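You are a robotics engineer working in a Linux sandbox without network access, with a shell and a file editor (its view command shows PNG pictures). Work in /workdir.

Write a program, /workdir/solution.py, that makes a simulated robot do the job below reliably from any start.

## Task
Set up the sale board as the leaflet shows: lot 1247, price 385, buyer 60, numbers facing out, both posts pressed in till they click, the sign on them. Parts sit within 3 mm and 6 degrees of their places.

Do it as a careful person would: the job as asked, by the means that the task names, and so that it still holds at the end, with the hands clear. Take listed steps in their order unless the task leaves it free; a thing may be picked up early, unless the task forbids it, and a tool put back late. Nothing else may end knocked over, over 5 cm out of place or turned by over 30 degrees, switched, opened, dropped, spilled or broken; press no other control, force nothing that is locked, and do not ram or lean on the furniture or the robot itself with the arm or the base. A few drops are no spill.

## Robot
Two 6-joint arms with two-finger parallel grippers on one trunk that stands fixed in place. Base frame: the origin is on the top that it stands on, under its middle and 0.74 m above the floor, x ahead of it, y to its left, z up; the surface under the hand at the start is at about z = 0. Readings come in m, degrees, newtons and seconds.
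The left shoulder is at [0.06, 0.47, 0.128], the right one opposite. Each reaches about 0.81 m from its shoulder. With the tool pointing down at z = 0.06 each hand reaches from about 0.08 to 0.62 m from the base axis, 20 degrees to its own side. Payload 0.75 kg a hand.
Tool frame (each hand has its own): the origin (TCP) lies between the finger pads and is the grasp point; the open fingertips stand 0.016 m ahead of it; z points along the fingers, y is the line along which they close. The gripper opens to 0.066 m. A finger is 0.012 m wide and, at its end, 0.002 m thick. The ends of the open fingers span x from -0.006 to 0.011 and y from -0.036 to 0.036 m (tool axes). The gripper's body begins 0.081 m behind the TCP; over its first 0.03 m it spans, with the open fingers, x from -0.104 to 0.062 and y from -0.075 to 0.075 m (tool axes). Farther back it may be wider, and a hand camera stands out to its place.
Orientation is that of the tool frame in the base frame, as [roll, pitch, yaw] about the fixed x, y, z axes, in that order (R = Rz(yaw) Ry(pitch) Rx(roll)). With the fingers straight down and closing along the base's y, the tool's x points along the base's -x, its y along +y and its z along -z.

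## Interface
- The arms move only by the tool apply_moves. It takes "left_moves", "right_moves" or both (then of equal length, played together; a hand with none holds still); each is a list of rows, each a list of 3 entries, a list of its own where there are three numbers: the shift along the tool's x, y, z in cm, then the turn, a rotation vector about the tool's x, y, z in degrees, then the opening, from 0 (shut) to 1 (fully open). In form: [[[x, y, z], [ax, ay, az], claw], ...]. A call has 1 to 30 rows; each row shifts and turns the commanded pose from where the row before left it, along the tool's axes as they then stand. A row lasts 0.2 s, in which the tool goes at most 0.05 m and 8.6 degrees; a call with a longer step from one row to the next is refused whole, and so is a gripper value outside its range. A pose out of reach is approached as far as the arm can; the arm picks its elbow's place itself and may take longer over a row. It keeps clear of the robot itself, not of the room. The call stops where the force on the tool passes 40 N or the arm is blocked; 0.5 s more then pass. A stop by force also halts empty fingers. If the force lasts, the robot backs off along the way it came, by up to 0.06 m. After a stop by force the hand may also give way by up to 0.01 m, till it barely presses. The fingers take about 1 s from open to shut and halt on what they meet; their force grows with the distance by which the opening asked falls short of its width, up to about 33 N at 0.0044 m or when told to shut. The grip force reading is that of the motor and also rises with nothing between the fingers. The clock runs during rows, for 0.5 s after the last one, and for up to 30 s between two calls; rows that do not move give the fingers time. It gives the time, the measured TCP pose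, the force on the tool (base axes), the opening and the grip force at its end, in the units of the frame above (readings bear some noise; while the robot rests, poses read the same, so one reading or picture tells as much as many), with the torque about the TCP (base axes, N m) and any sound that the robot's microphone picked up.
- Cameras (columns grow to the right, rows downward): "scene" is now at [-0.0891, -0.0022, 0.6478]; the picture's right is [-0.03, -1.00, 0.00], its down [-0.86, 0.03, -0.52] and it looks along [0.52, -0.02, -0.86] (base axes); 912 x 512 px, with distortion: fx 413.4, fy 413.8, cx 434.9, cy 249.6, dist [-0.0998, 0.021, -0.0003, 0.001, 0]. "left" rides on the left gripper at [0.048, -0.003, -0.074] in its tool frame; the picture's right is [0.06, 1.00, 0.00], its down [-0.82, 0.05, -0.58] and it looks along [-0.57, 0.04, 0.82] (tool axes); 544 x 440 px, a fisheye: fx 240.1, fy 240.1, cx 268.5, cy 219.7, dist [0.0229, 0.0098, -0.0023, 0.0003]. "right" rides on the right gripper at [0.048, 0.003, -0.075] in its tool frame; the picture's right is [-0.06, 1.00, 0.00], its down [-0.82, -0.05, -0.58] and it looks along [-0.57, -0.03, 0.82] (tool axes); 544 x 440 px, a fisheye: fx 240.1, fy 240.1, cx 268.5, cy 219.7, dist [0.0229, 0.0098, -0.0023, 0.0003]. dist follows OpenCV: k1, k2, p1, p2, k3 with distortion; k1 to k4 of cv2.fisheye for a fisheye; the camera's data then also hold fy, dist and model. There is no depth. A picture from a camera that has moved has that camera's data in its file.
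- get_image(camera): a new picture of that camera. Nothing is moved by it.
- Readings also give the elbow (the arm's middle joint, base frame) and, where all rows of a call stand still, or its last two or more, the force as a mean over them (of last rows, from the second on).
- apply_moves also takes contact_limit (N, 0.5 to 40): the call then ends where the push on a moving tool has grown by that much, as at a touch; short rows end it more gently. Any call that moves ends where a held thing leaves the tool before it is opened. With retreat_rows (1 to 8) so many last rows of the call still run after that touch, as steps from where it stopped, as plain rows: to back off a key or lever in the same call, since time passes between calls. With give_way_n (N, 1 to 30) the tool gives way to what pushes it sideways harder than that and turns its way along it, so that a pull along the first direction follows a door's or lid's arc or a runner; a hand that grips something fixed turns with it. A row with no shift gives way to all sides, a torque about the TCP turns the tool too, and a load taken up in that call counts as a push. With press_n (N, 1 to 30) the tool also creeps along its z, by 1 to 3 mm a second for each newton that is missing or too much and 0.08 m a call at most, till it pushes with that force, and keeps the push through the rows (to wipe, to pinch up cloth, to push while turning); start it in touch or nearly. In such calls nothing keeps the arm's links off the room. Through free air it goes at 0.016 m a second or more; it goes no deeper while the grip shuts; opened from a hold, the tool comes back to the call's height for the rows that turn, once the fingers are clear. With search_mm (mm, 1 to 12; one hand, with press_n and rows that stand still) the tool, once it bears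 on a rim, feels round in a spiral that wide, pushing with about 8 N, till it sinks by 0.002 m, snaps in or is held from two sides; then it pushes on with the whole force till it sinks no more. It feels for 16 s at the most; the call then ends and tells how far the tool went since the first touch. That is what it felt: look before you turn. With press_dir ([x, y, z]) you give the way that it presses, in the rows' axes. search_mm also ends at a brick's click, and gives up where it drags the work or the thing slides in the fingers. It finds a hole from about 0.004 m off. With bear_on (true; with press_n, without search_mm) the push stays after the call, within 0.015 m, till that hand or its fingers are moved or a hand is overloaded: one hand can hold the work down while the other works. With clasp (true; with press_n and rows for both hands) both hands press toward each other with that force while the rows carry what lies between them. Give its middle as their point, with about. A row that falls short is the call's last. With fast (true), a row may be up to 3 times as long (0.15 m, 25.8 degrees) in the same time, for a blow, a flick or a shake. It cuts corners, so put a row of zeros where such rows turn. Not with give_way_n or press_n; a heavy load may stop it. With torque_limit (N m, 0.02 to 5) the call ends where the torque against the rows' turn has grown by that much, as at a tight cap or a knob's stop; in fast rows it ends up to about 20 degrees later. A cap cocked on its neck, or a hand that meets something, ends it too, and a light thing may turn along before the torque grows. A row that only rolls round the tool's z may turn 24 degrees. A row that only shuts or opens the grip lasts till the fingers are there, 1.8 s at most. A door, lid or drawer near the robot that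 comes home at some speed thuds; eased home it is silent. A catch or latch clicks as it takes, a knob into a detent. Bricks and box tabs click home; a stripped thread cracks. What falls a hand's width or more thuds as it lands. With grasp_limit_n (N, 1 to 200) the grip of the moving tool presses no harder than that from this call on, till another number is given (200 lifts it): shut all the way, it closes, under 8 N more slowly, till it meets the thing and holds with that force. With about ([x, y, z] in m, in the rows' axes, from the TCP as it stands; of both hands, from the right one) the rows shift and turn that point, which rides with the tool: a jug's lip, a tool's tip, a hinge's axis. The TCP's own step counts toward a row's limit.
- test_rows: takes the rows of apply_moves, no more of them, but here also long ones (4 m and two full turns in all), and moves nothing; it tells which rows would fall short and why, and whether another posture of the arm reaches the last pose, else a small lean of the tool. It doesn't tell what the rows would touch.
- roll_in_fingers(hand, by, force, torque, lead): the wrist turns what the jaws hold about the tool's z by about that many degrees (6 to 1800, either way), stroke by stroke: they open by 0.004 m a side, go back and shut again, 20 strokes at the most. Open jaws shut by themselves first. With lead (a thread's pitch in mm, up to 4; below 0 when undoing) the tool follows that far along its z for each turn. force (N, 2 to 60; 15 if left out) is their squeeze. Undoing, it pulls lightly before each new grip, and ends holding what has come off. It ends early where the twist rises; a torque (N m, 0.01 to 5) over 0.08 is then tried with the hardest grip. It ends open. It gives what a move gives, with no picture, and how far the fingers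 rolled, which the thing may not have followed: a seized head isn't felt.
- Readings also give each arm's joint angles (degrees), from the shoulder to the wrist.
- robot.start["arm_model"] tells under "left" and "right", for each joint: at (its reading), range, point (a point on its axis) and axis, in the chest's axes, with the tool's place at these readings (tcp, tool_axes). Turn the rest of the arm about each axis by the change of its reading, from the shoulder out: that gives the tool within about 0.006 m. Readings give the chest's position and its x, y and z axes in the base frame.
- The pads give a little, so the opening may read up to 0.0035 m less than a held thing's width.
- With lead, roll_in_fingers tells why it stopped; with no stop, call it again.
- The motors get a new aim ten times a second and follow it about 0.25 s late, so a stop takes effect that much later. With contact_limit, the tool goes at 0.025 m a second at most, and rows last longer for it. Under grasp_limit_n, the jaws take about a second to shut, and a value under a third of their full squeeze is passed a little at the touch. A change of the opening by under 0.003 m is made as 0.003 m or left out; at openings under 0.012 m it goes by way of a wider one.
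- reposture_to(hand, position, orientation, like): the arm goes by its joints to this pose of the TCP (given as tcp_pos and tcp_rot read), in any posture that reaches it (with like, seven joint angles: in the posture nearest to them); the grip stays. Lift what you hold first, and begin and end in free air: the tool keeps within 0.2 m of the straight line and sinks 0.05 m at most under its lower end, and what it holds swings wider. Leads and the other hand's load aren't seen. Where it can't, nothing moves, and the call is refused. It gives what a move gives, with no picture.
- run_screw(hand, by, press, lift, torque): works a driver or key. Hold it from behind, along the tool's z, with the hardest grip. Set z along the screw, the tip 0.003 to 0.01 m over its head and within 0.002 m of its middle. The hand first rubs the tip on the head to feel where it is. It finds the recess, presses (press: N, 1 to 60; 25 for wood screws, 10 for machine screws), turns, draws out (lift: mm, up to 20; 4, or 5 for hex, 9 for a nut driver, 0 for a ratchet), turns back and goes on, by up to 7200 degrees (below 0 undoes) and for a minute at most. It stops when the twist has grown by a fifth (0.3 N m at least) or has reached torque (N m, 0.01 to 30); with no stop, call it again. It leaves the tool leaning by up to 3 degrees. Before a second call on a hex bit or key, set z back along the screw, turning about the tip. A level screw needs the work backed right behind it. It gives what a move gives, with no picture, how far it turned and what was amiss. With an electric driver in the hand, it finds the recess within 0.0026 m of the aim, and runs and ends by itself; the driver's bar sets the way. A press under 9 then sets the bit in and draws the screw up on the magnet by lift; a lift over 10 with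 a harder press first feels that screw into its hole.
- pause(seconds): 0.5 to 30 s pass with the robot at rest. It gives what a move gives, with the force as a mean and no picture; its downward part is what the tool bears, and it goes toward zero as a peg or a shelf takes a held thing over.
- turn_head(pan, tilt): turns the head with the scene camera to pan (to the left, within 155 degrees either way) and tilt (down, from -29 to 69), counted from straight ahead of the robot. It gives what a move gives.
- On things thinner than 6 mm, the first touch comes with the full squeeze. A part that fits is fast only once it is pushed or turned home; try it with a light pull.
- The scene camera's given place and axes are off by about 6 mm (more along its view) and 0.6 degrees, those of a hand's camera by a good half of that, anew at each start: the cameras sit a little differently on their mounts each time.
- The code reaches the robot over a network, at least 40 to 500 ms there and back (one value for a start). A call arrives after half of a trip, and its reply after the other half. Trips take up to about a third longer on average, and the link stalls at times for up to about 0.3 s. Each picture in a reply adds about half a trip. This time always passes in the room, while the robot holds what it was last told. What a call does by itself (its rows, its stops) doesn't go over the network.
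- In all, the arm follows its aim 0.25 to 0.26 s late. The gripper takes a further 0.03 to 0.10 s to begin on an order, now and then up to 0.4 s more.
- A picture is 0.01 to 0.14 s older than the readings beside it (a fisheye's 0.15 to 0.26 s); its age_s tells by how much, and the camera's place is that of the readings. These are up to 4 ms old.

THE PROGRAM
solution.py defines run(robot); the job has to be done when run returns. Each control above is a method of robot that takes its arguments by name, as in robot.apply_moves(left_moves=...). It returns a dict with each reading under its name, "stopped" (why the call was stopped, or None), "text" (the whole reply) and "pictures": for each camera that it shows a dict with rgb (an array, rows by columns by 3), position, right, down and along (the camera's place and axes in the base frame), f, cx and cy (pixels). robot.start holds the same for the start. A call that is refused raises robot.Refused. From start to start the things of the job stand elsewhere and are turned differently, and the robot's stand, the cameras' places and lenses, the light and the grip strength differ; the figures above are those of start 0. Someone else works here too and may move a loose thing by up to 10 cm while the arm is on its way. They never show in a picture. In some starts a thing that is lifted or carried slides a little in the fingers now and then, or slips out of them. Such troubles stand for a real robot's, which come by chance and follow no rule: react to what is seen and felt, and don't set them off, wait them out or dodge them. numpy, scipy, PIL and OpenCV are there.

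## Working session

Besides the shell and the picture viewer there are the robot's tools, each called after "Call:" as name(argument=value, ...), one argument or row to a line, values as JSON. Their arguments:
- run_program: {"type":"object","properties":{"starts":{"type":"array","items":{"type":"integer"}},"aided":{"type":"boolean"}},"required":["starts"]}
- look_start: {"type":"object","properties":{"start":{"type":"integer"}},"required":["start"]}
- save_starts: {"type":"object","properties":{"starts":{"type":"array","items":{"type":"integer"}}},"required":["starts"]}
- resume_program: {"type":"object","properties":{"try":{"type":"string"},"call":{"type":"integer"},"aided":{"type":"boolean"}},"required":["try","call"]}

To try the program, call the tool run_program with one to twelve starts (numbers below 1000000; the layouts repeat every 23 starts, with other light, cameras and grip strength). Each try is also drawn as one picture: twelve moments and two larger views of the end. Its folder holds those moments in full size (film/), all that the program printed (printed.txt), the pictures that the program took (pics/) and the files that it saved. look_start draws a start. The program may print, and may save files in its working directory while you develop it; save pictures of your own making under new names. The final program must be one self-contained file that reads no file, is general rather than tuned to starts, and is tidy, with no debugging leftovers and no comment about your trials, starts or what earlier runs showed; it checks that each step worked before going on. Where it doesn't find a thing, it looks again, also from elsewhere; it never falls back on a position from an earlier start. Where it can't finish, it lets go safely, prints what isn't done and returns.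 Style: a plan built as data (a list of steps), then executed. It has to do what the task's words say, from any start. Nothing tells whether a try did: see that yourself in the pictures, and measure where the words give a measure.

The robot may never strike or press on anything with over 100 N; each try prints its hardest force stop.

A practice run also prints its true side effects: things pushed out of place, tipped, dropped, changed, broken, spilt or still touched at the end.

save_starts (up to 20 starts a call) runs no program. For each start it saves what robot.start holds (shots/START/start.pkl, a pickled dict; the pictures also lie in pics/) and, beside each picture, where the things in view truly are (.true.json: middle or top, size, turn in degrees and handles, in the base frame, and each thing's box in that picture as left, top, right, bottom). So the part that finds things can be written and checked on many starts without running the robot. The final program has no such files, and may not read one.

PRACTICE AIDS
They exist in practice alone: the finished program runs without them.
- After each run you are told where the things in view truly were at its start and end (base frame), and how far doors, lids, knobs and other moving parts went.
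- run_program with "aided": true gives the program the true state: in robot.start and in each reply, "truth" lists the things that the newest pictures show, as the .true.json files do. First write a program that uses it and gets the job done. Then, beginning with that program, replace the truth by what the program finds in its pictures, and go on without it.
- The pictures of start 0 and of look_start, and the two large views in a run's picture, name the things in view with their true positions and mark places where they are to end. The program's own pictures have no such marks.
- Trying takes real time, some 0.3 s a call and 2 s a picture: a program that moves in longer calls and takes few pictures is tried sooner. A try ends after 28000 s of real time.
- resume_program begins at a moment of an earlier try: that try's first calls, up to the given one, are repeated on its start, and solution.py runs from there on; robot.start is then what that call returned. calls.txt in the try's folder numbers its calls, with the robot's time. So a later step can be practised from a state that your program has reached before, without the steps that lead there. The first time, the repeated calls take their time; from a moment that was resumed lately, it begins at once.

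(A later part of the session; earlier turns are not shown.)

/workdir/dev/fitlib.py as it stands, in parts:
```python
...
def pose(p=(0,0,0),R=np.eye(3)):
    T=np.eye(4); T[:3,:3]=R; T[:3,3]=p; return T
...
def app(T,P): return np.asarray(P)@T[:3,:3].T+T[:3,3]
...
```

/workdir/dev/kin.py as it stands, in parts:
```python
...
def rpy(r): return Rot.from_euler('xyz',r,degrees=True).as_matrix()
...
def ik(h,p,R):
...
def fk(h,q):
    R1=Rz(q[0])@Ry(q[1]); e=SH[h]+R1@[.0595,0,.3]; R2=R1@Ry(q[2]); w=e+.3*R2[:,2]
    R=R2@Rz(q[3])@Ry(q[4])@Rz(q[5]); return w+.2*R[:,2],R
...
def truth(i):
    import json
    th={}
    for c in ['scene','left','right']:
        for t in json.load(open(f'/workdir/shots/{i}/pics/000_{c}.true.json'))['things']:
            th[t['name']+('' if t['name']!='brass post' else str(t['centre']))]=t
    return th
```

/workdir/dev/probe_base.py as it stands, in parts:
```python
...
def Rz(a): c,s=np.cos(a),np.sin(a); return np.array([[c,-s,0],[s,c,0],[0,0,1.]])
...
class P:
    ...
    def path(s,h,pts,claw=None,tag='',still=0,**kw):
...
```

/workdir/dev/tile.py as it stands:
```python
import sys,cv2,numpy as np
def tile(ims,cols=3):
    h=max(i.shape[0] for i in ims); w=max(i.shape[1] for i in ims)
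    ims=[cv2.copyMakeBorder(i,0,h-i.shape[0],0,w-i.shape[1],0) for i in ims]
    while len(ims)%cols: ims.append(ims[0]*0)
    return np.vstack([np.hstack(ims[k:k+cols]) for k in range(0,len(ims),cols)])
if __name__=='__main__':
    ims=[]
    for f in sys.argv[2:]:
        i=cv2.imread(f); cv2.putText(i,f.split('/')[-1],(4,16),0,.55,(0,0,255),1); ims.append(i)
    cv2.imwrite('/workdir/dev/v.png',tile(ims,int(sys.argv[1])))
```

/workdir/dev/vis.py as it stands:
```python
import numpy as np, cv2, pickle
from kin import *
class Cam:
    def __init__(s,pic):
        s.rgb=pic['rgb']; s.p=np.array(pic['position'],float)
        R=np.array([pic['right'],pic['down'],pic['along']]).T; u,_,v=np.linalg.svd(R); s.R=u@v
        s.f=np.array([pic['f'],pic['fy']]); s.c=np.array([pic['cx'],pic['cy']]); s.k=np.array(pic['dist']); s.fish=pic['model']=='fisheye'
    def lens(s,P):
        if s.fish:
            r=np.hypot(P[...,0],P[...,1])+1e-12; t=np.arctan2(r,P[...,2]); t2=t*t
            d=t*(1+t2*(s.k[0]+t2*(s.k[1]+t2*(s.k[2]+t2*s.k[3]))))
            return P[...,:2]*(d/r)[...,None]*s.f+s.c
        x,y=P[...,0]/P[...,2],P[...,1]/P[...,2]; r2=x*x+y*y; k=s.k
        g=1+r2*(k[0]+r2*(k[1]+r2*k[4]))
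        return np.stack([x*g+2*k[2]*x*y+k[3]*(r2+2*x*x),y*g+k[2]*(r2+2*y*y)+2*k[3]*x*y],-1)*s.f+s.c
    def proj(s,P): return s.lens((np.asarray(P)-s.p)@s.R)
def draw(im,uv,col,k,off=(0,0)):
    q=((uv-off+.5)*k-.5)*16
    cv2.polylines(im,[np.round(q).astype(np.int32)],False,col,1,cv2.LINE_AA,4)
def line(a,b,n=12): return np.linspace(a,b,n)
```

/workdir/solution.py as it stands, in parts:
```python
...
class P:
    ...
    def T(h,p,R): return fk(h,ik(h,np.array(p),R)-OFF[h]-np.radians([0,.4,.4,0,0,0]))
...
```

```bash
cd /workdir; cut -c1-420 runs/009_start1/printed.txt | grep -v "^left_\|^chest\|^right_\|^head" | head -60
```

```text
 right t 113.3 cmd [ 0.4065 -0.1369  0.2556] err mm [-2.3 -1.6 -8.6] rot [-0.9  0.7 -0.2] F [-12.4, -11.5, -8.1] w 0.0398 0.1 None 
 right t 116.1 cmd [ 0.4072 -0.1359  0.1817] err mm [ -0.3  -0.5 -16.7] rot [-1.6  1.5 -0.1] F [13.6, 12.9, 4.3] w 0.0398 0.1 None 
shut right t 117.9 cmd [ 0.4072 -0.1359  0.1817] err mm [ -2.1   1.4 -16.1] rot [-1.4  1.7  0.1] F [10.5, 11.6, 0.7] w 0.007 26.2 None 
pr0 right t 119.9 cmd [ 0.4072 -0.1359  0.1777] err mm [ -1.4   1.5 -12.4] rot [-1.2  1.5  0.1] F [11.4, 11.7, 5.8] w 0.007 26.1 None 
{'stopped': None, 't': 119.9, 'right_tcp_pos': [0.4058, -0.1344, 0.1653], 'right_tcp_rot': [-179.5, -2.4, -178.6], 'right_wrist_force': [11.4, 11.7, 5.8], 'right_mean force': [11.72, 11.63, 6.44], 'right_moment': [-0.23, 0.3, 0.02], 'right_gripper_width': 0.007, 'right_grasp_force': 26.1, 'right_joint angles': [43.6, 27.0, 0.0, 63.6, 1.2, 91.5, 42.2]}
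pr1 right t 121.5 cmd [ 0.4073 -0.1358  0.1727] err mm [-1.3  1.4 -7.5] rot [-0.8  1.1  0.1] F [9.5, 10.3, 8.2] w 0.007 26.2 None 
{'stopped': None, 't': 121.5, 'right_tcp_pos': [0.406, -0.1344, 0.1652], 'right_tcp_rot': [-179.9, -2.0, -178.6], 'right_wrist_force': [9.5, 10.3, 8.2], 'right_mean force': [10.35, 10.5, 8.91], 'right_moment': [-0.21, 0.3, -0.02], 'right_gripper_width': 0.007, 'right_grasp_force': 26.2, 'right_joint angles': [43.6, 26.6, 0.0, 64.3, 1.2, 90.7, 42.2]}
pr2 right t 123.0 cmd [ 0.4073 -0.1358  0.1677] err mm [-0.8  1.1 -2.8] rot [-0.5  0.6 -0. ] F [8.7, 8.5, 12.7] w 0.007 26.1 None 
{'stopped': None, 't': 123.0, 'right_tcp_pos': [0.4065, -0.1347, 0.1649], 'right_tcp_rot': [179.8, -1.5, -178.7], 'right_wrist_force': [8.7, 8.5, 12.7], 'right_mean force': [9.35, 8.69, 12.05], 'right_moment': [-0.23, 0.31, 0.01], 'right_gripper_width': 0.007, 'right_grasp_force': 26.1, 'right_joint angles': [43.5, 26.2, 0.0, 65.1, 1.2, 89.8, 42.2]}
brass post [([0.392, -0.239, 0.052], -110.0, [0.004, 0.099], 0), ([0.405, -0.132, 0.122], -74.0, [0.074, 0.169], 1)]
pr3 right t 125.0 cmd [ 0.4074 -0.1357  0.1627] err mm [-0.5  0.7  2.1] rot [-0.1  0.2 -0. ] F [6.7, 7.4, 15.7] w 0.007 26.4 None 
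{'stopped': None, 't': 125.0, 'right_tcp_pos': [0.4069, -0.135, 0.1648], 'right_tcp_rot': [179.4, -1.1, -178.7], 'right_wrist_force': [6.7, 7.4, 15.7], 'right_mean force': [7.14, 6.74, 15.75], 'right_moment': [-0.3, 0.41, 0.01], 'right_gripper_width': 0.007, 'right_grasp_force': 26.4, 'right_joint angles': [43.5, 25.7, 0.0, 65.8, 1.2, 88.9, 42.2]}
pr4 right t 126.6 cmd [ 0.4074 -0.1357  0.1577] err mm [-0.6  0.4  7.1] rot [ 0.2 -0.1 -0. ] F [5.7, 5.5, 17.8] w 0.0072 25.6 None 
{'stopped': None, 't': 126.6, 'right_tcp_pos': [0.4068, -0.1353, 0.1648], 'right_tcp_rot': [179.1, -0.8, -178.7], 'right_wrist_force': [5.7, 5.5, 17.8], 'right_mean force': [5.68, 5.37, 18.12], 'right_moment': [-0.38, 0.41, 0.01], 'right_gripper_width': 0.0072, 'right_grasp_force': 25.6, 'right_joint angles': [43.5, 25.3, 0.0, 66.5, 1.2, 88.2, 42.2]}
pr5 right t 128.2 cmd [ 0.4075 -0.1357  0.1527] err mm [-0.8  0.1 11.3] rot [ 0.4 -0.3 -0.1] F [0.8, 1.7, 22.5] w 0.0072 26.5 None 
{'stopped': None, 't': 128.2, 'right_tcp_pos': [0.4067, -0.1356, 0.164], 'right_tcp_rot': [178.9, -0.6, -178.8], 'right_wrist_force': [0.8, 1.7, 22.5], 'right_mean force': [1.44, 1.83, 22.21], 'right_moment': [-0.48, 0.39, -0.03], 'right_gripper_width': 0.0072, 'right_grasp_force': 26.5, 'right_joint angles': [43.5, 25.0, 0.0, 67.1, 1.2, 87.6, 42.2], 'heard': 'snap'}
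brass post [([0.392, -0.239, 0.052], -110.0, [0.004, 0.099], 0), ([0.405, -0.133, 0.121], -74.0, [0.073, 0.168], 0)]
pr6 right t 130.3 cmd [ 0.4075 -0.1356  0.1477] err mm [-0.9 -0.1 16.3] rot [ 0.8 -0.8 -0.1] F [0.7, 1.2, 26.2] w 0.0072 26.0 None 
{'stopped': None, 't': 130.3, 'right_tcp_pos': [0.4066, -0.1357, 0.164], 'right_tcp_rot': [178.5, -0.1, -178.8], 'right_wrist_force': [0.7, 1.2, 26.2], 'right_mean force': [0.92, 0.95, 28.05], 'right_moment': [-0.56, 0.53, 0.01], 'right_gripper_width': 0.0072, 'right_grasp_force': 26.0, 'right_joint angles': [43.5, 24.5, 0.0, 67.9, 1.2, 86.7, 42.2]}
pr7 right t 131.9 cmd [ 0.4076 -0.1356  0.1426] err mm [-1.  -0.2 21.3] rot [ 1.  -1.1 -0.1] F [0.1, 1.0, 33.8] w 0.0072 26.6 None 
{'stopped': None, 't': 131.9, 'right_tcp_pos': [0.4066, -0.1358, 0.1639], 'right_tcp_rot': [178.3, 0.2, -178.8], 'right_wrist_force': [0.1, 1.0, 33.8], 'right_mean force': [0.15, 0.17, 33.6], 'right_moment': [-0.59, 0.58, -0.01], 'right_gripper_width': 0.0072, 'right_grasp_force': 26.6, 'right_joint angles': [43.5, 24.2, 0.0, 68.4, 1.2, 86.1, 42.2]}
pr8 right t 133.4 cmd [ 0.4076 -0.1355  0.1376] err mm [-1.  -0.3 26.3] rot [ 1.3 -1.3 -0. ] F [-0.6, -0.8, 37.9] w 0.0072 26.3 None 
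{'stopped': None, 't': 133.4, 'right_tcp_pos': [0.4066, -0.1358, 0.1639], 'right_tcp_rot': [178.0, 0.4, -178.8], 'right_wrist_force': [-0.6, -0.8, 37.9], 'right_mean force': [-0.84, -1.04, 38.91], 'right_moment': [-0.66, 0.63, -0.02], 'right_gripper_width': 0.0072, 'right_grasp_force': 26.3, 'right_joint angles': [43.5, 23.9, 0.0, 68.9, 1.2, 85.6, 42.2]}
brass post [([0.392, -0.239, 0.052], -110.0, [0.004, 0.099], 0), ([0.405, -0.133, 0.121], -74.0, [0.073, 0.168], 0)]
brass post [([0.392, -0.239, 0.052], -110.0, [0.004, 0.099], 0), ([0.405, -0.133, 0.121], -74.0, [0.073, 0.168], 0)]
 right t 136.2 cmd [ 0.4073 -0.1358  0.1707] err mm [-0.6  0.3 -6.5] rot [-0.4  0.5 -0. ] F [-9.2, -7.3, -0.1] w 0.007 26.1 None 
 right t 138.4 cmd [ 0.4073 -0.1358  0.1707] err mm [-0.5  0.4 -6.6] rot [-0.4  0.5 -0. ] F [3.3, 2.7, 2.7] w 0.0401 0.1 None 
 right t 140.6 cmd [ 0.4073 -0.1358  0.2507] err mm [-0.8  0.2 -7.5] rot [-0.6  0.7  0.2] F [-12.9, -12.8, -9.3] w 0.0401 0.0 None 
brass post [([0.392, -0.239, 0.052], -110.0, [0.004, 0.099], 0), ([0.405, -0.133, 0.121], -74.0, [0.073, 0.168], 0)]
 right t 144.3 cmd [ 0.2847 -0.2553  0.2044] err mm [-0.7 -0.6 -0.3] rot [-0.2  0.2 -0.3] F [0.9, 0.2, 4.5] w 0.0401 0.0 None 
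 right t 146.1 cmd [ 0.2859 -0.2546  0.1042] err mm [ 0.6 -0.5  0. ] rot [-0.2  0.1 -0.1] F [2.2, 1.1, 4.8] w 0.0401 0.2 None 
 right t 148.3 cmd [ 0.2867 -0.2544  0.054 ] err mm [-0.4 -1.5 -0.9] rot [-0.3  0.1 -0.1] F [1.3, 1.4, 4.3] w 0.0401 0.1 None 
shut right t 149.7 cmd [ 0.2867 -0.2544  0.054 ] err mm [-1.1 -0.8 -1.4] rot [-0.1  0.3 -0. ] F [0.0, 0.5, 3.8] w 0.0168 26.5 None 
lift right t 153.1 cmd [ 0.2841 -0.2558  0.2544] err mm [ -0.2  -0.6 -11. ] rot [-1.2  1.   0.1] F [0.3, -0.8, -6.0] w 0.0168 26.7 None 
stepped board [([0.321, -0.013, 0.066], -90.0, [0.0, 0.132], 0)]
 right t 158.0 cmd [ 0.3522 -0.0926  0.2306] err mm [-0.7 -3.2 -7.9] rot [-0.8  0.8  0.4] F [-10.3, -12.6, -8.1] w 0.0168 26.5 None 
 right t 160.8 cmd [ 0.3527 -0.0918  0.1636] err mm [-0.  -1.2 -7.4] rot [-0.9  0.9  0.1] F [4.5, 5.2, 4.1] w 0.0168 25.9 None 
figure two block [([0.353, -0.088, 0.132], -90.0, [0.104, 0.16], 0)]
search right t 180.5 cmd [ 0.3527 -0.0918  0.1636] err mm [ -0.5   1.1 -29.6] rot [-0.2 -0.2 -1.2] F [-7.0, -14.3, 10.7] w 0.0168 25.8 None 
t: 180.5
right joints allow a turn about the tool's z of: [30.0, -310.0]
the right tool went since the first touch: [-0.0005, 0.0013, -0.0019]
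figure two block [([0.352, -0.085, 0.112], -90.0, [0.084, 0.14], 1)]
 right t 182.9 cmd [ 0.3527 -0.0918  0.1636] err mm [ -0.2   1.2 -29.5] rot [-0.1 -0.3 -1.1] F [4.9, 6.5, 2.4] w 0.0329 0.1 None 
 right t 185.1 cmd [ 0.3527 -0.0918  0.2436] err mm [ -9.8   8.8 -40.5] rot [-0.9  0.7 -0.4] F [-8.7, -12.2, -6.9] w 0.0329 0.1 None 
figure two block [([0.353, -0.085, 0.112], -90.0, [0.084, 0.14], 0)]
stepped board [([0.321, -0.013, 0.066], -90.0, [0.0, 0.132], 0)]
 right t 189.6 cmd [ 0.2889 -0.2153  0.2446] err mm [-1.5 -3.1 -7.1] rot [-1.2  0.9  0.1] F [-5.8, -6.7, -3.8] w 0.0 20.4 None 
beside right t 192.9 cmd [ 0.2911 -0.2138  0.0543] err mm [-0.3 -1.3  0.8] rot [-0.2  0.1 -0.1] F [0.2, 0.5, 4.6] w 0.0 20.5 None 
push right t 194.8 cmd [ 0.2913 -0.184   0.0545] err mm [-2.9 -3.9 -5.5] rot [-0.6  0.3  0.1] F [-5.9, -7.1, -1.7] w 0.0 20.4 None 
push right t 196.2 cmd [ 0.2914 -0.169   0.0546] err mm [ -2.4 -12.8  -4.3] rot [-1.6  1.  -0. ] F [-10.7, -18.4, 7.3] w 0.0 20.7 None 
push right t 197.6 cmd [ 0.2914 -0.1541  0.0547] err mm [  2.2 -14.4  -3. ] rot [-1.5  0.9 -0.5] F [-10.2, -20.1, 8.4] w 0.0 20.2 None 
push right t 199.1 cmd [ 0.2915 -0.1392  0.0548] err mm [  6.1 -16.8  -2.2] rot [-1.5  0.7 -0.9] F [-9.2, -23.4, 12.7] w 0.0 20.0 None 
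push right t 200.4 cmd [ 0.2916 -0.1243  0.0549] err mm [  9.  -17.9  -0.9] rot [-1.6  0.6 -1.5] F [-6.1, -18.2, 9.5] w 0.0 19.7 None 
push right t 201.8 cmd [ 0.2917 -0.1093  0.055 ] err mm [ 10.4 -16.3  -0.8] rot [-1.4  0.2 -2. ] F [-8.3, -21.7, 9.7] w 0.0 20.6 None 
 right t 204.0 cmd [ 0.2913 -0.174   0.0546] err mm [ -2.   -0.6 -10.2] rot [-1.4  1.1  0.1] F [6.8, 9.0, -2.0] w 0.0 20.7 None 
 right t 206.3 cmd [ 0.2893 -0.1757  0.2448] err mm [ -0.2   2.  -12.4] rot [-1.7  1.3 -0.2] F [-0.4, 0.1, -5.2] w 0.0 20.4 None 
stepped board [([0.339, 0.041, 0.066], -93.0, [0.0, 0.132], 0)]
```

```bash
cd /workdir
cat > dev/t9.py <<'E'
import pickle,numpy as np
from kin import *
np.set_printoptions(precision=2,suppress=True,linewidth=190)
def jac(h,q):
    p,R=fk(h,q); J=np.zeros((6,6))
    for j in range(6):
        d=np.zeros(6); d[j]=1e-6; p2,R2=fk(h,q+d); J[:3,j]=(p2-p)/1e-6; J[3:,j]=Rot.from_matrix(R2@R.T).as_rotvec()/1e-6
    return J
L=pickle.load(open('../runs/009_start1/log.pkl','rb'))
for tag,h,p,R,r in L:
    if p is None or not tag.startswith(('pr','push','beside')): continue
    qc=ik(h,p,R); q=ik(h,np.array(r[h+'_tcp_pos']),rpy(r[h+'_tcp_rot']))
    F=np.array(r.get(h+'_mean force',r[h+'_wrist_force']))
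    tau=jac(h,q).T@np.r_[F,r[h+'_moment']]
    print(tag,np.degrees(q),np.degrees(q-qc),tau,F)
E
cd dev; python t9.py; sed -n 1,40p t4.py; cd ..; python - <<'E'
import cv2,sys
sys.path.insert(0,'dev')
from tile import tile
import pickle
ims=[]
for i in range(23):
    s=pickle.load(open(f'shots/{i}/start.pkl','rb')); im=s['pictures']['scene']['rgb'][:,:,::-1].copy()
    im=cv2.resize(im,None,fx=.5,fy=.5,interpolation=cv2.INTER_AREA); cv2.putText(im,str(i),(200,20),0,.7,(0,0,255),2); ims.append(im)
cv2.imwrite('dev/v.png',tile(ims,4))
E
```

```text
pr0 [43.63 27.01 63.59  1.24 91.51 42.23] [ 0.2   1.57 -0.16  0.11  0.49  0.16] [ 0.11 -2.11 -4.86  0.14 -2.88 -0.01] [11.72 11.63  6.44]
pr1 [43.6  26.58 64.3   1.27 90.67 42.2 ] [ 0.17  1.13 -0.39  0.14  0.6   0.13] [ 0.14 -3.38 -5.28  0.19 -2.54  0.03] [10.35 10.5   8.91]
pr2 [43.58 26.15 65.04  1.16 89.78 42.27] [ 0.15  0.67 -0.55  0.03  0.65  0.2 ] [-0.11 -4.96 -5.82  0.07 -2.13 -0.  ] [ 9.35  8.69 12.05]
pr3 [43.51 25.71 65.76  1.18 88.94 42.19] [ 0.08  0.19 -0.71  0.05  0.73  0.12] [-0.04 -6.73 -6.24  0.13 -1.44 -0.  ] [ 7.14  6.74 15.75]
pr4 [43.48 25.31 66.41  1.2  88.27 42.15] [ 0.05 -0.28 -0.92  0.07  0.97  0.08] [-0.03 -7.89 -6.51  0.08 -1.    0.  ] [ 5.68  5.37 18.12]
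pr5 [43.46 25.03 67.02  1.22 87.66 42.22] [ 0.03 -0.64 -1.14  0.09  1.27  0.15] [  0.12 -10.    -6.55   0.08   0.13   0.04] [ 1.44  1.83 22.21]
pr6 [43.48 24.49 67.88  1.18 86.7  42.22] [ 0.05 -1.27 -1.08  0.05  1.21  0.15] [  0.03 -12.69  -8.01   0.08   0.41   0.01] [ 0.92  0.95 28.05]
pr7 [43.49 24.2  68.36  1.13 86.14 42.22] [ 0.06 -1.68 -1.36 -0.    1.54  0.15] [ -0.   -15.34  -9.44   0.11   0.63   0.03] [ 0.15  0.17 33.6 ]
pr8 [43.45 23.93 68.8   1.21 85.63 42.17] [ 0.02 -2.08 -1.68  0.08  1.91  0.1 ] [ -0.1  -17.87 -10.69   0.08   0.95   0.04] [-0.84 -1.04 38.91]
beside [ 47.34   6.68 116.45   1.02  57.27  46.19] [-0.06 -0.17  0.04 -0.11  0.32  0.15] [ 0.04 -1.28 -1.33 -0.04  0.02 -0.02] [1.05 1.2  4.35]
push [ 50.54  10.66 112.21   1.    57.98  49.1 ] [ 0.02  0.14  1.04 -0.13 -0.53 -0.06] [ 0.11  1.05  3.47 -0.09  1.54 -0.07] [-5.9 -7.1 -1.7]
push [ 51.12  12.04 109.93   0.88  60.09  49.94] [-0.82 -0.38  1.55 -0.25  0.69 -0.63] [-1.12 -1.65  5.14 -0.48  3.65 -0.02] [-10.7 -18.4   7.3]
push [ 51.85  14.   106.69   0.83  61.29  51.12] [-1.42 -0.36  1.22 -0.3   0.91 -0.78] [-1.54 -2.05  5.16 -0.71  3.94 -0.09] [-10.2 -20.1   8.4]
push [ 52.58  15.85 103.68   0.68  62.32  52.34] [-1.94 -0.49  1.26 -0.45  0.87 -0.82] [-2.57 -3.39  4.96 -1.03  4.69 -0.11] [ -9.2 -23.4  12.7]
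push [ 53.47  17.84 100.3    0.57  63.72  53.89] [-2.23 -0.54  1.06 -0.56  1.12 -0.45] [-2.36 -2.7   3.59 -0.86  3.52 -0.03] [ -6.1 -18.2   9.5]
push [54.69 20.   96.83  0.48 64.67 55.67] [-2.12 -0.46  0.92 -0.65  0.83  0.22] [-2.53 -3.01  4.42 -0.92  3.96  0.12] [ -8.3 -21.7   9.7]
from fitlib import *
from scipy.optimize import least_squares
np.set_printoptions(precision=2,suppress=True,linewidth=200)
V=pickle.load(open('views2.pkl','rb'))
g=dict(G0); g.update(h0=.022,h1=.06,h2=.098,px=.121,pitch=.048,pw=.0207,pd=.00975,lx0=-.147,ly0=-.086,ly1=-.03,ly2=.026,lt=.012,lh=.034,hy=.084,hr=.0073)
BO=Shape(*board_parts(g))
for v in V:
    cam=Cam(v['pic']); Tb=inv(v['T'])@v['Tc']; cam.p=Tb[:3,3]; cam.R=Tb[:3,:3]
    T1,qual,S=refine(cam,[(BO,np.eye(4))],[.02,.02,.02,.1,.1,.1],reaches=(3,2,2)); v['Tc']=v['T']@inv(T1)@Tb
pickle.dump(V,open('views3.pkl','wb'))
def torques(h,q):
    R0=Rz(q[0]);R1=R0@Ry(q[1]); s=SH[h]; e=s+R1@[.0595,0,.3]; R2=R1@Ry(q[2]); w=e+.3*R2[:,2]; R3=R2@Rz(q[3]); R=R3@Ry(q[4])
    ms=[(.8,(s+e)/2+.2*(e-s)),(.8,(e+w)/2),(.9,w+.09*R[:,2])]
    out=[]
    for c,a,k in((s,R0[:,1],0),(e,R0[:,1],1),(w,R2[:,2],2),(w,R3[:,1],2)):
        out.append(sum(np.cross(p-c,[0,0,-9.8*m])@a for m,p in ms[k:]))
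    return np.array([0,*out,0])
for run in('005_start2','005_start1'):
  for h in('right','left'):
    vs=[v for v in V if v['run']==run and v['h']==h]
    for v in vs:
        c=Cam(v['pic']); l=v['last']; Tt=pose(l[h+'_tcp_pos'],rpy(l[h+'_tcp_rot'])); v['M']=inv(Tt)@pose(c.p,c.R)
    M=twist(np.median([untwist(v['M']) for v in vs],0))
    for v in vs:
        c=Cam(v['pic']); Tt=pose(c.p,c.R)@inv(M); v['q']=ik(h,Tt[:3,3],Tt[:3,:3]); v['tau']=torques(h,v['q'])
    for mode in range(3):
        def res(x):
            out=[]
            for v in vs:
                q=v['q']+x[:6]+(mode>0)*x[15:21]*v['tau']+(mode>1)*x[21:27]*np.tanh(v['tau']/.1)
                T=pose(*fk(h,q))@M@twist(x[6:12]); Tc=pose([x[12],x[13],0],Rz(x[14]))@v['Tc']
                D=pose([0,0,.12]); d=untwist(inv(T@D)@Tc@D); out.append(d/np.r_[[.001]*3,[.004]*3])
            return np.r_[np.ravel(out),x[:6]/.05,x[6:9]/.004,x[9:12]/.01,x[12:15]/[.0005,.0005,.005],x[15:21]/.02,x[21:]/.01]
        s=least_squares(res,np.zeros(27),loss='soft_l1'); r=res(s.x)[:6*len(vs)].reshape(-1,6)*np.r_[[1]*3,[.229]*3]
        print(run,h,mode,'rms',r.std(0),'off',np.degrees(s.x[:6]),'mount',s.x[6:9]*1000,np.degrees(s.x[9:12]),'k',np.degrees(s.x[16:20]),np.degrees(s.x[22:26]))
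  print(untwist(M))
```

View /workdir/dev/v.png

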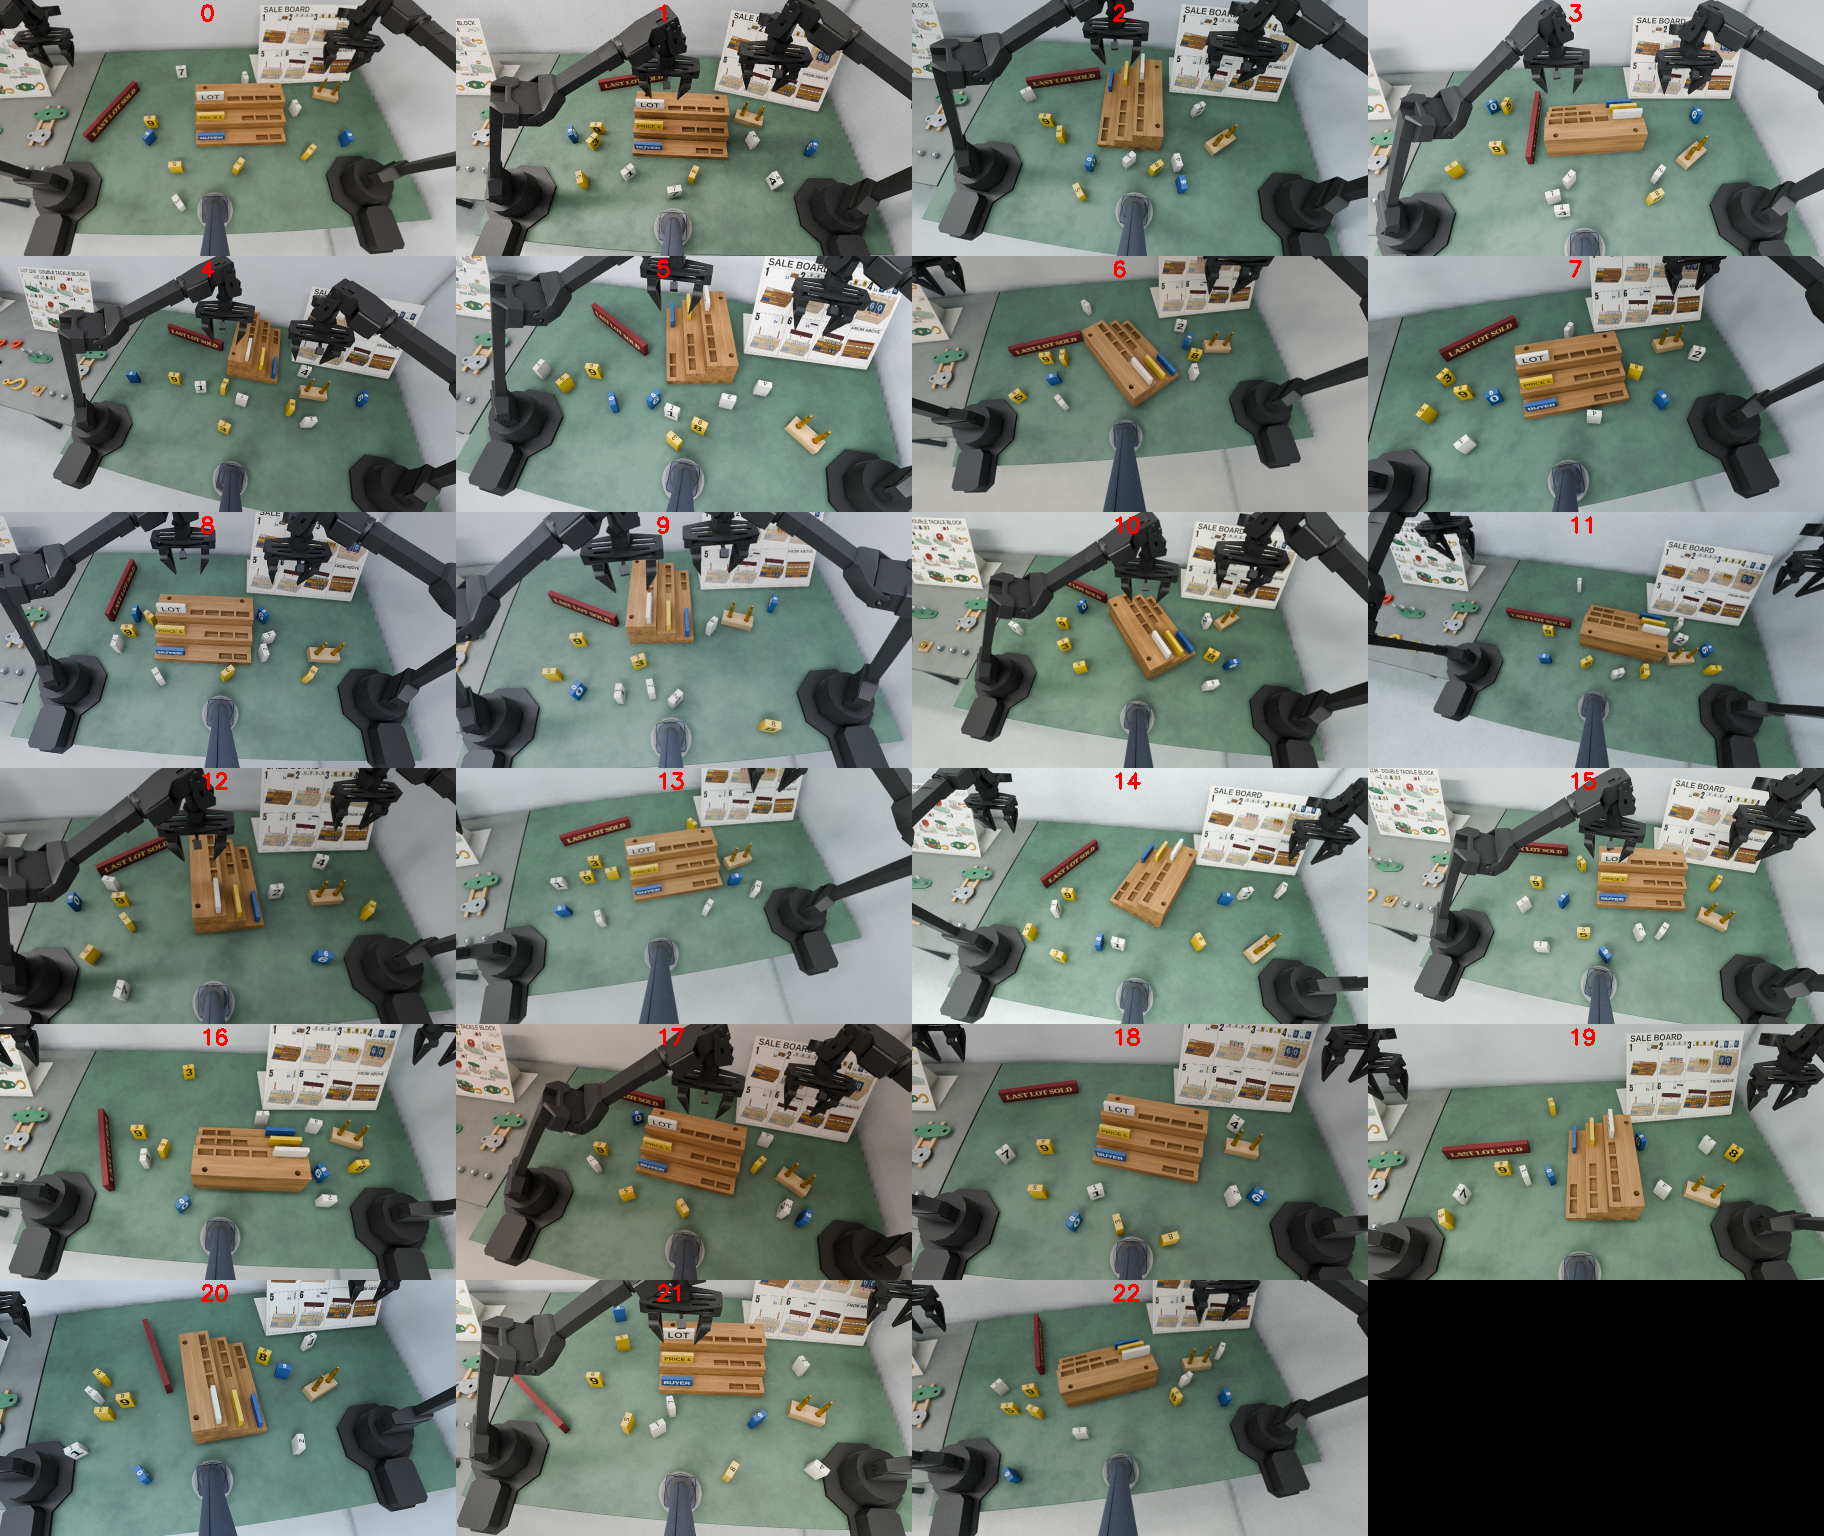

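```bash
cd /workdir/dev; cat > t10.py <<'E'
from fitlib import *
from tile import tile
V=pickle.load(open('views3.pkl','rb'))
t=truth(2); L=t['leaflet']; print(L); TL=pose([*L['centre'][:2],0],Rz(np.radians(L['yaw'])))
ims=[]
vs=[v for v in V if v['run']=='005_start2']
print(len(vs))
for v in vs[::5][:12]:
    cam=Cam(v['pic']); cam.p=v['Tc'][:3,3]; cam.R=v['Tc'][:3,:3]
    im=cam.rgb[:,:,::-1].copy()
    def ln(a,b,T=np.eye(4),col=(0,0,255)):
        P=app(T,line(a,b,30)); m=((P-cam.p)@cam.R[:,2])>0
        if m.sum()>1: draw(im,cam.proj(P[m]),col,1)
    for x in(-.21,.21):
        ln([x,-.0965,0],[x,.0965,0],TL); ln([x,.0965,0],[x,.0965,.265],TL); ln([x,-.0965,0],[x,.03,.265],TL)
    ln([-.21,-.0965,0],[.21,-.0965,0],TL); ln([-.21,.03,.265],[.21,.03,.265],TL)
    ln([0,0,0],[-.13,0,.6],col=(255,0,0))
    ims.append(im)
cv2.imwrite('v.png',tile(ims,3))
for i in range(23):
    t=truth(i); print(i,len(t),[k for k in('leaflet','post holder','figure nine block','red sign') if k not in t],sum('figure' in k for k in t),sum('brass' in k for k in t), t.get('leaflet',{}).get('centre'),t.get('leaflet',{}).get('yaw'),t.get('leaflet',{}).get('size'))
E
python t10.py
```

```text
{'name': 'leaflet', 'centre': [0.546, -0.296, 0.133], 'size': [0.42, 0.193, 0.265], 'yaw': -89.0, 'tilt': 0, 'foot_top_z': [0.0, 0.265], 'box': [86, 196, 365, 393]}
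56
0 16 ['figure nine block'] 9 2 [0.605, -0.39, 0.133] -86.0 [0.42, 0.193, 0.265]
1 16 [] 10 2 [0.579, -0.371, 0.133] -102.0 [0.42, 0.193, 0.265]
2 16 [] 10 2 [0.546, -0.296, 0.133] -89.0 [0.42, 0.193, 0.265]
3 16 [] 10 2 [0.622, -0.402, 0.133] -92.0 [0.42, 0.193, 0.265]
4 16 [] 10 2 [0.612, -0.387, 0.133] -90.0 [0.42, 0.193, 0.265]
5 16 [] 10 2 [0.543, -0.332, 0.133] -87.0 [0.42, 0.193, 0.265]
6 16 ['leaflet'] 10 2 None None None
7 16 [] 10 2 [0.577, -0.384, 0.133] -91.0 [0.42, 0.193, 0.265]
8 16 [] 10 2 [0.556, -0.297, 0.133] -92.0 [0.42, 0.193, 0.265]
9 16 [] 10 2 [0.606, -0.35, 0.133] -91.0 [0.42, 0.193, 0.265]
10 16 [] 10 2 [0.619, -0.347, 0.133] -90.0 [0.42, 0.193, 0.265]
11 16 ['post holder', 'figure nine block'] 9 2 [0.546, -0.38, 0.133] -88.0 [0.42, 0.193, 0.265]
12 16 [] 10 2 [0.598, -0.388, 0.133] -89.0 [0.42, 0.193, 0.265]
13 16 ['leaflet', 'figure nine block'] 9 2 None None None
14 16 [] 10 2 [0.629, -0.405, 0.133] -90.0 [0.42, 0.193, 0.265]
15 16 [] 10 2 [0.622, -0.366, 0.133] -90.0 [0.42, 0.193, 0.265]
16 16 [] 10 2 [0.548, -0.331, 0.133] -86.0 [0.42, 0.193, 0.265]
17 16 [] 10 2 [0.57, -0.326, 0.133] -91.0 [0.42, 0.193, 0.265]
18 16 [] 10 2 [0.608, -0.348, 0.133] -92.0 [0.42, 0.193, 0.265]
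19 16 ['leaflet', 'figure nine block'] 9 2 None None None
20 16 ['figure nine block'] 9 2 [0.563, -0.447, 0.133] -89.0 [0.42, 0.193, 0.265]
21 16 [] 10 2 [0.629, -0.405, 0.133] -90.0 [0.42, 0.193, 0.265]
22 16 ['leaflet'] 10 2 None None None
```

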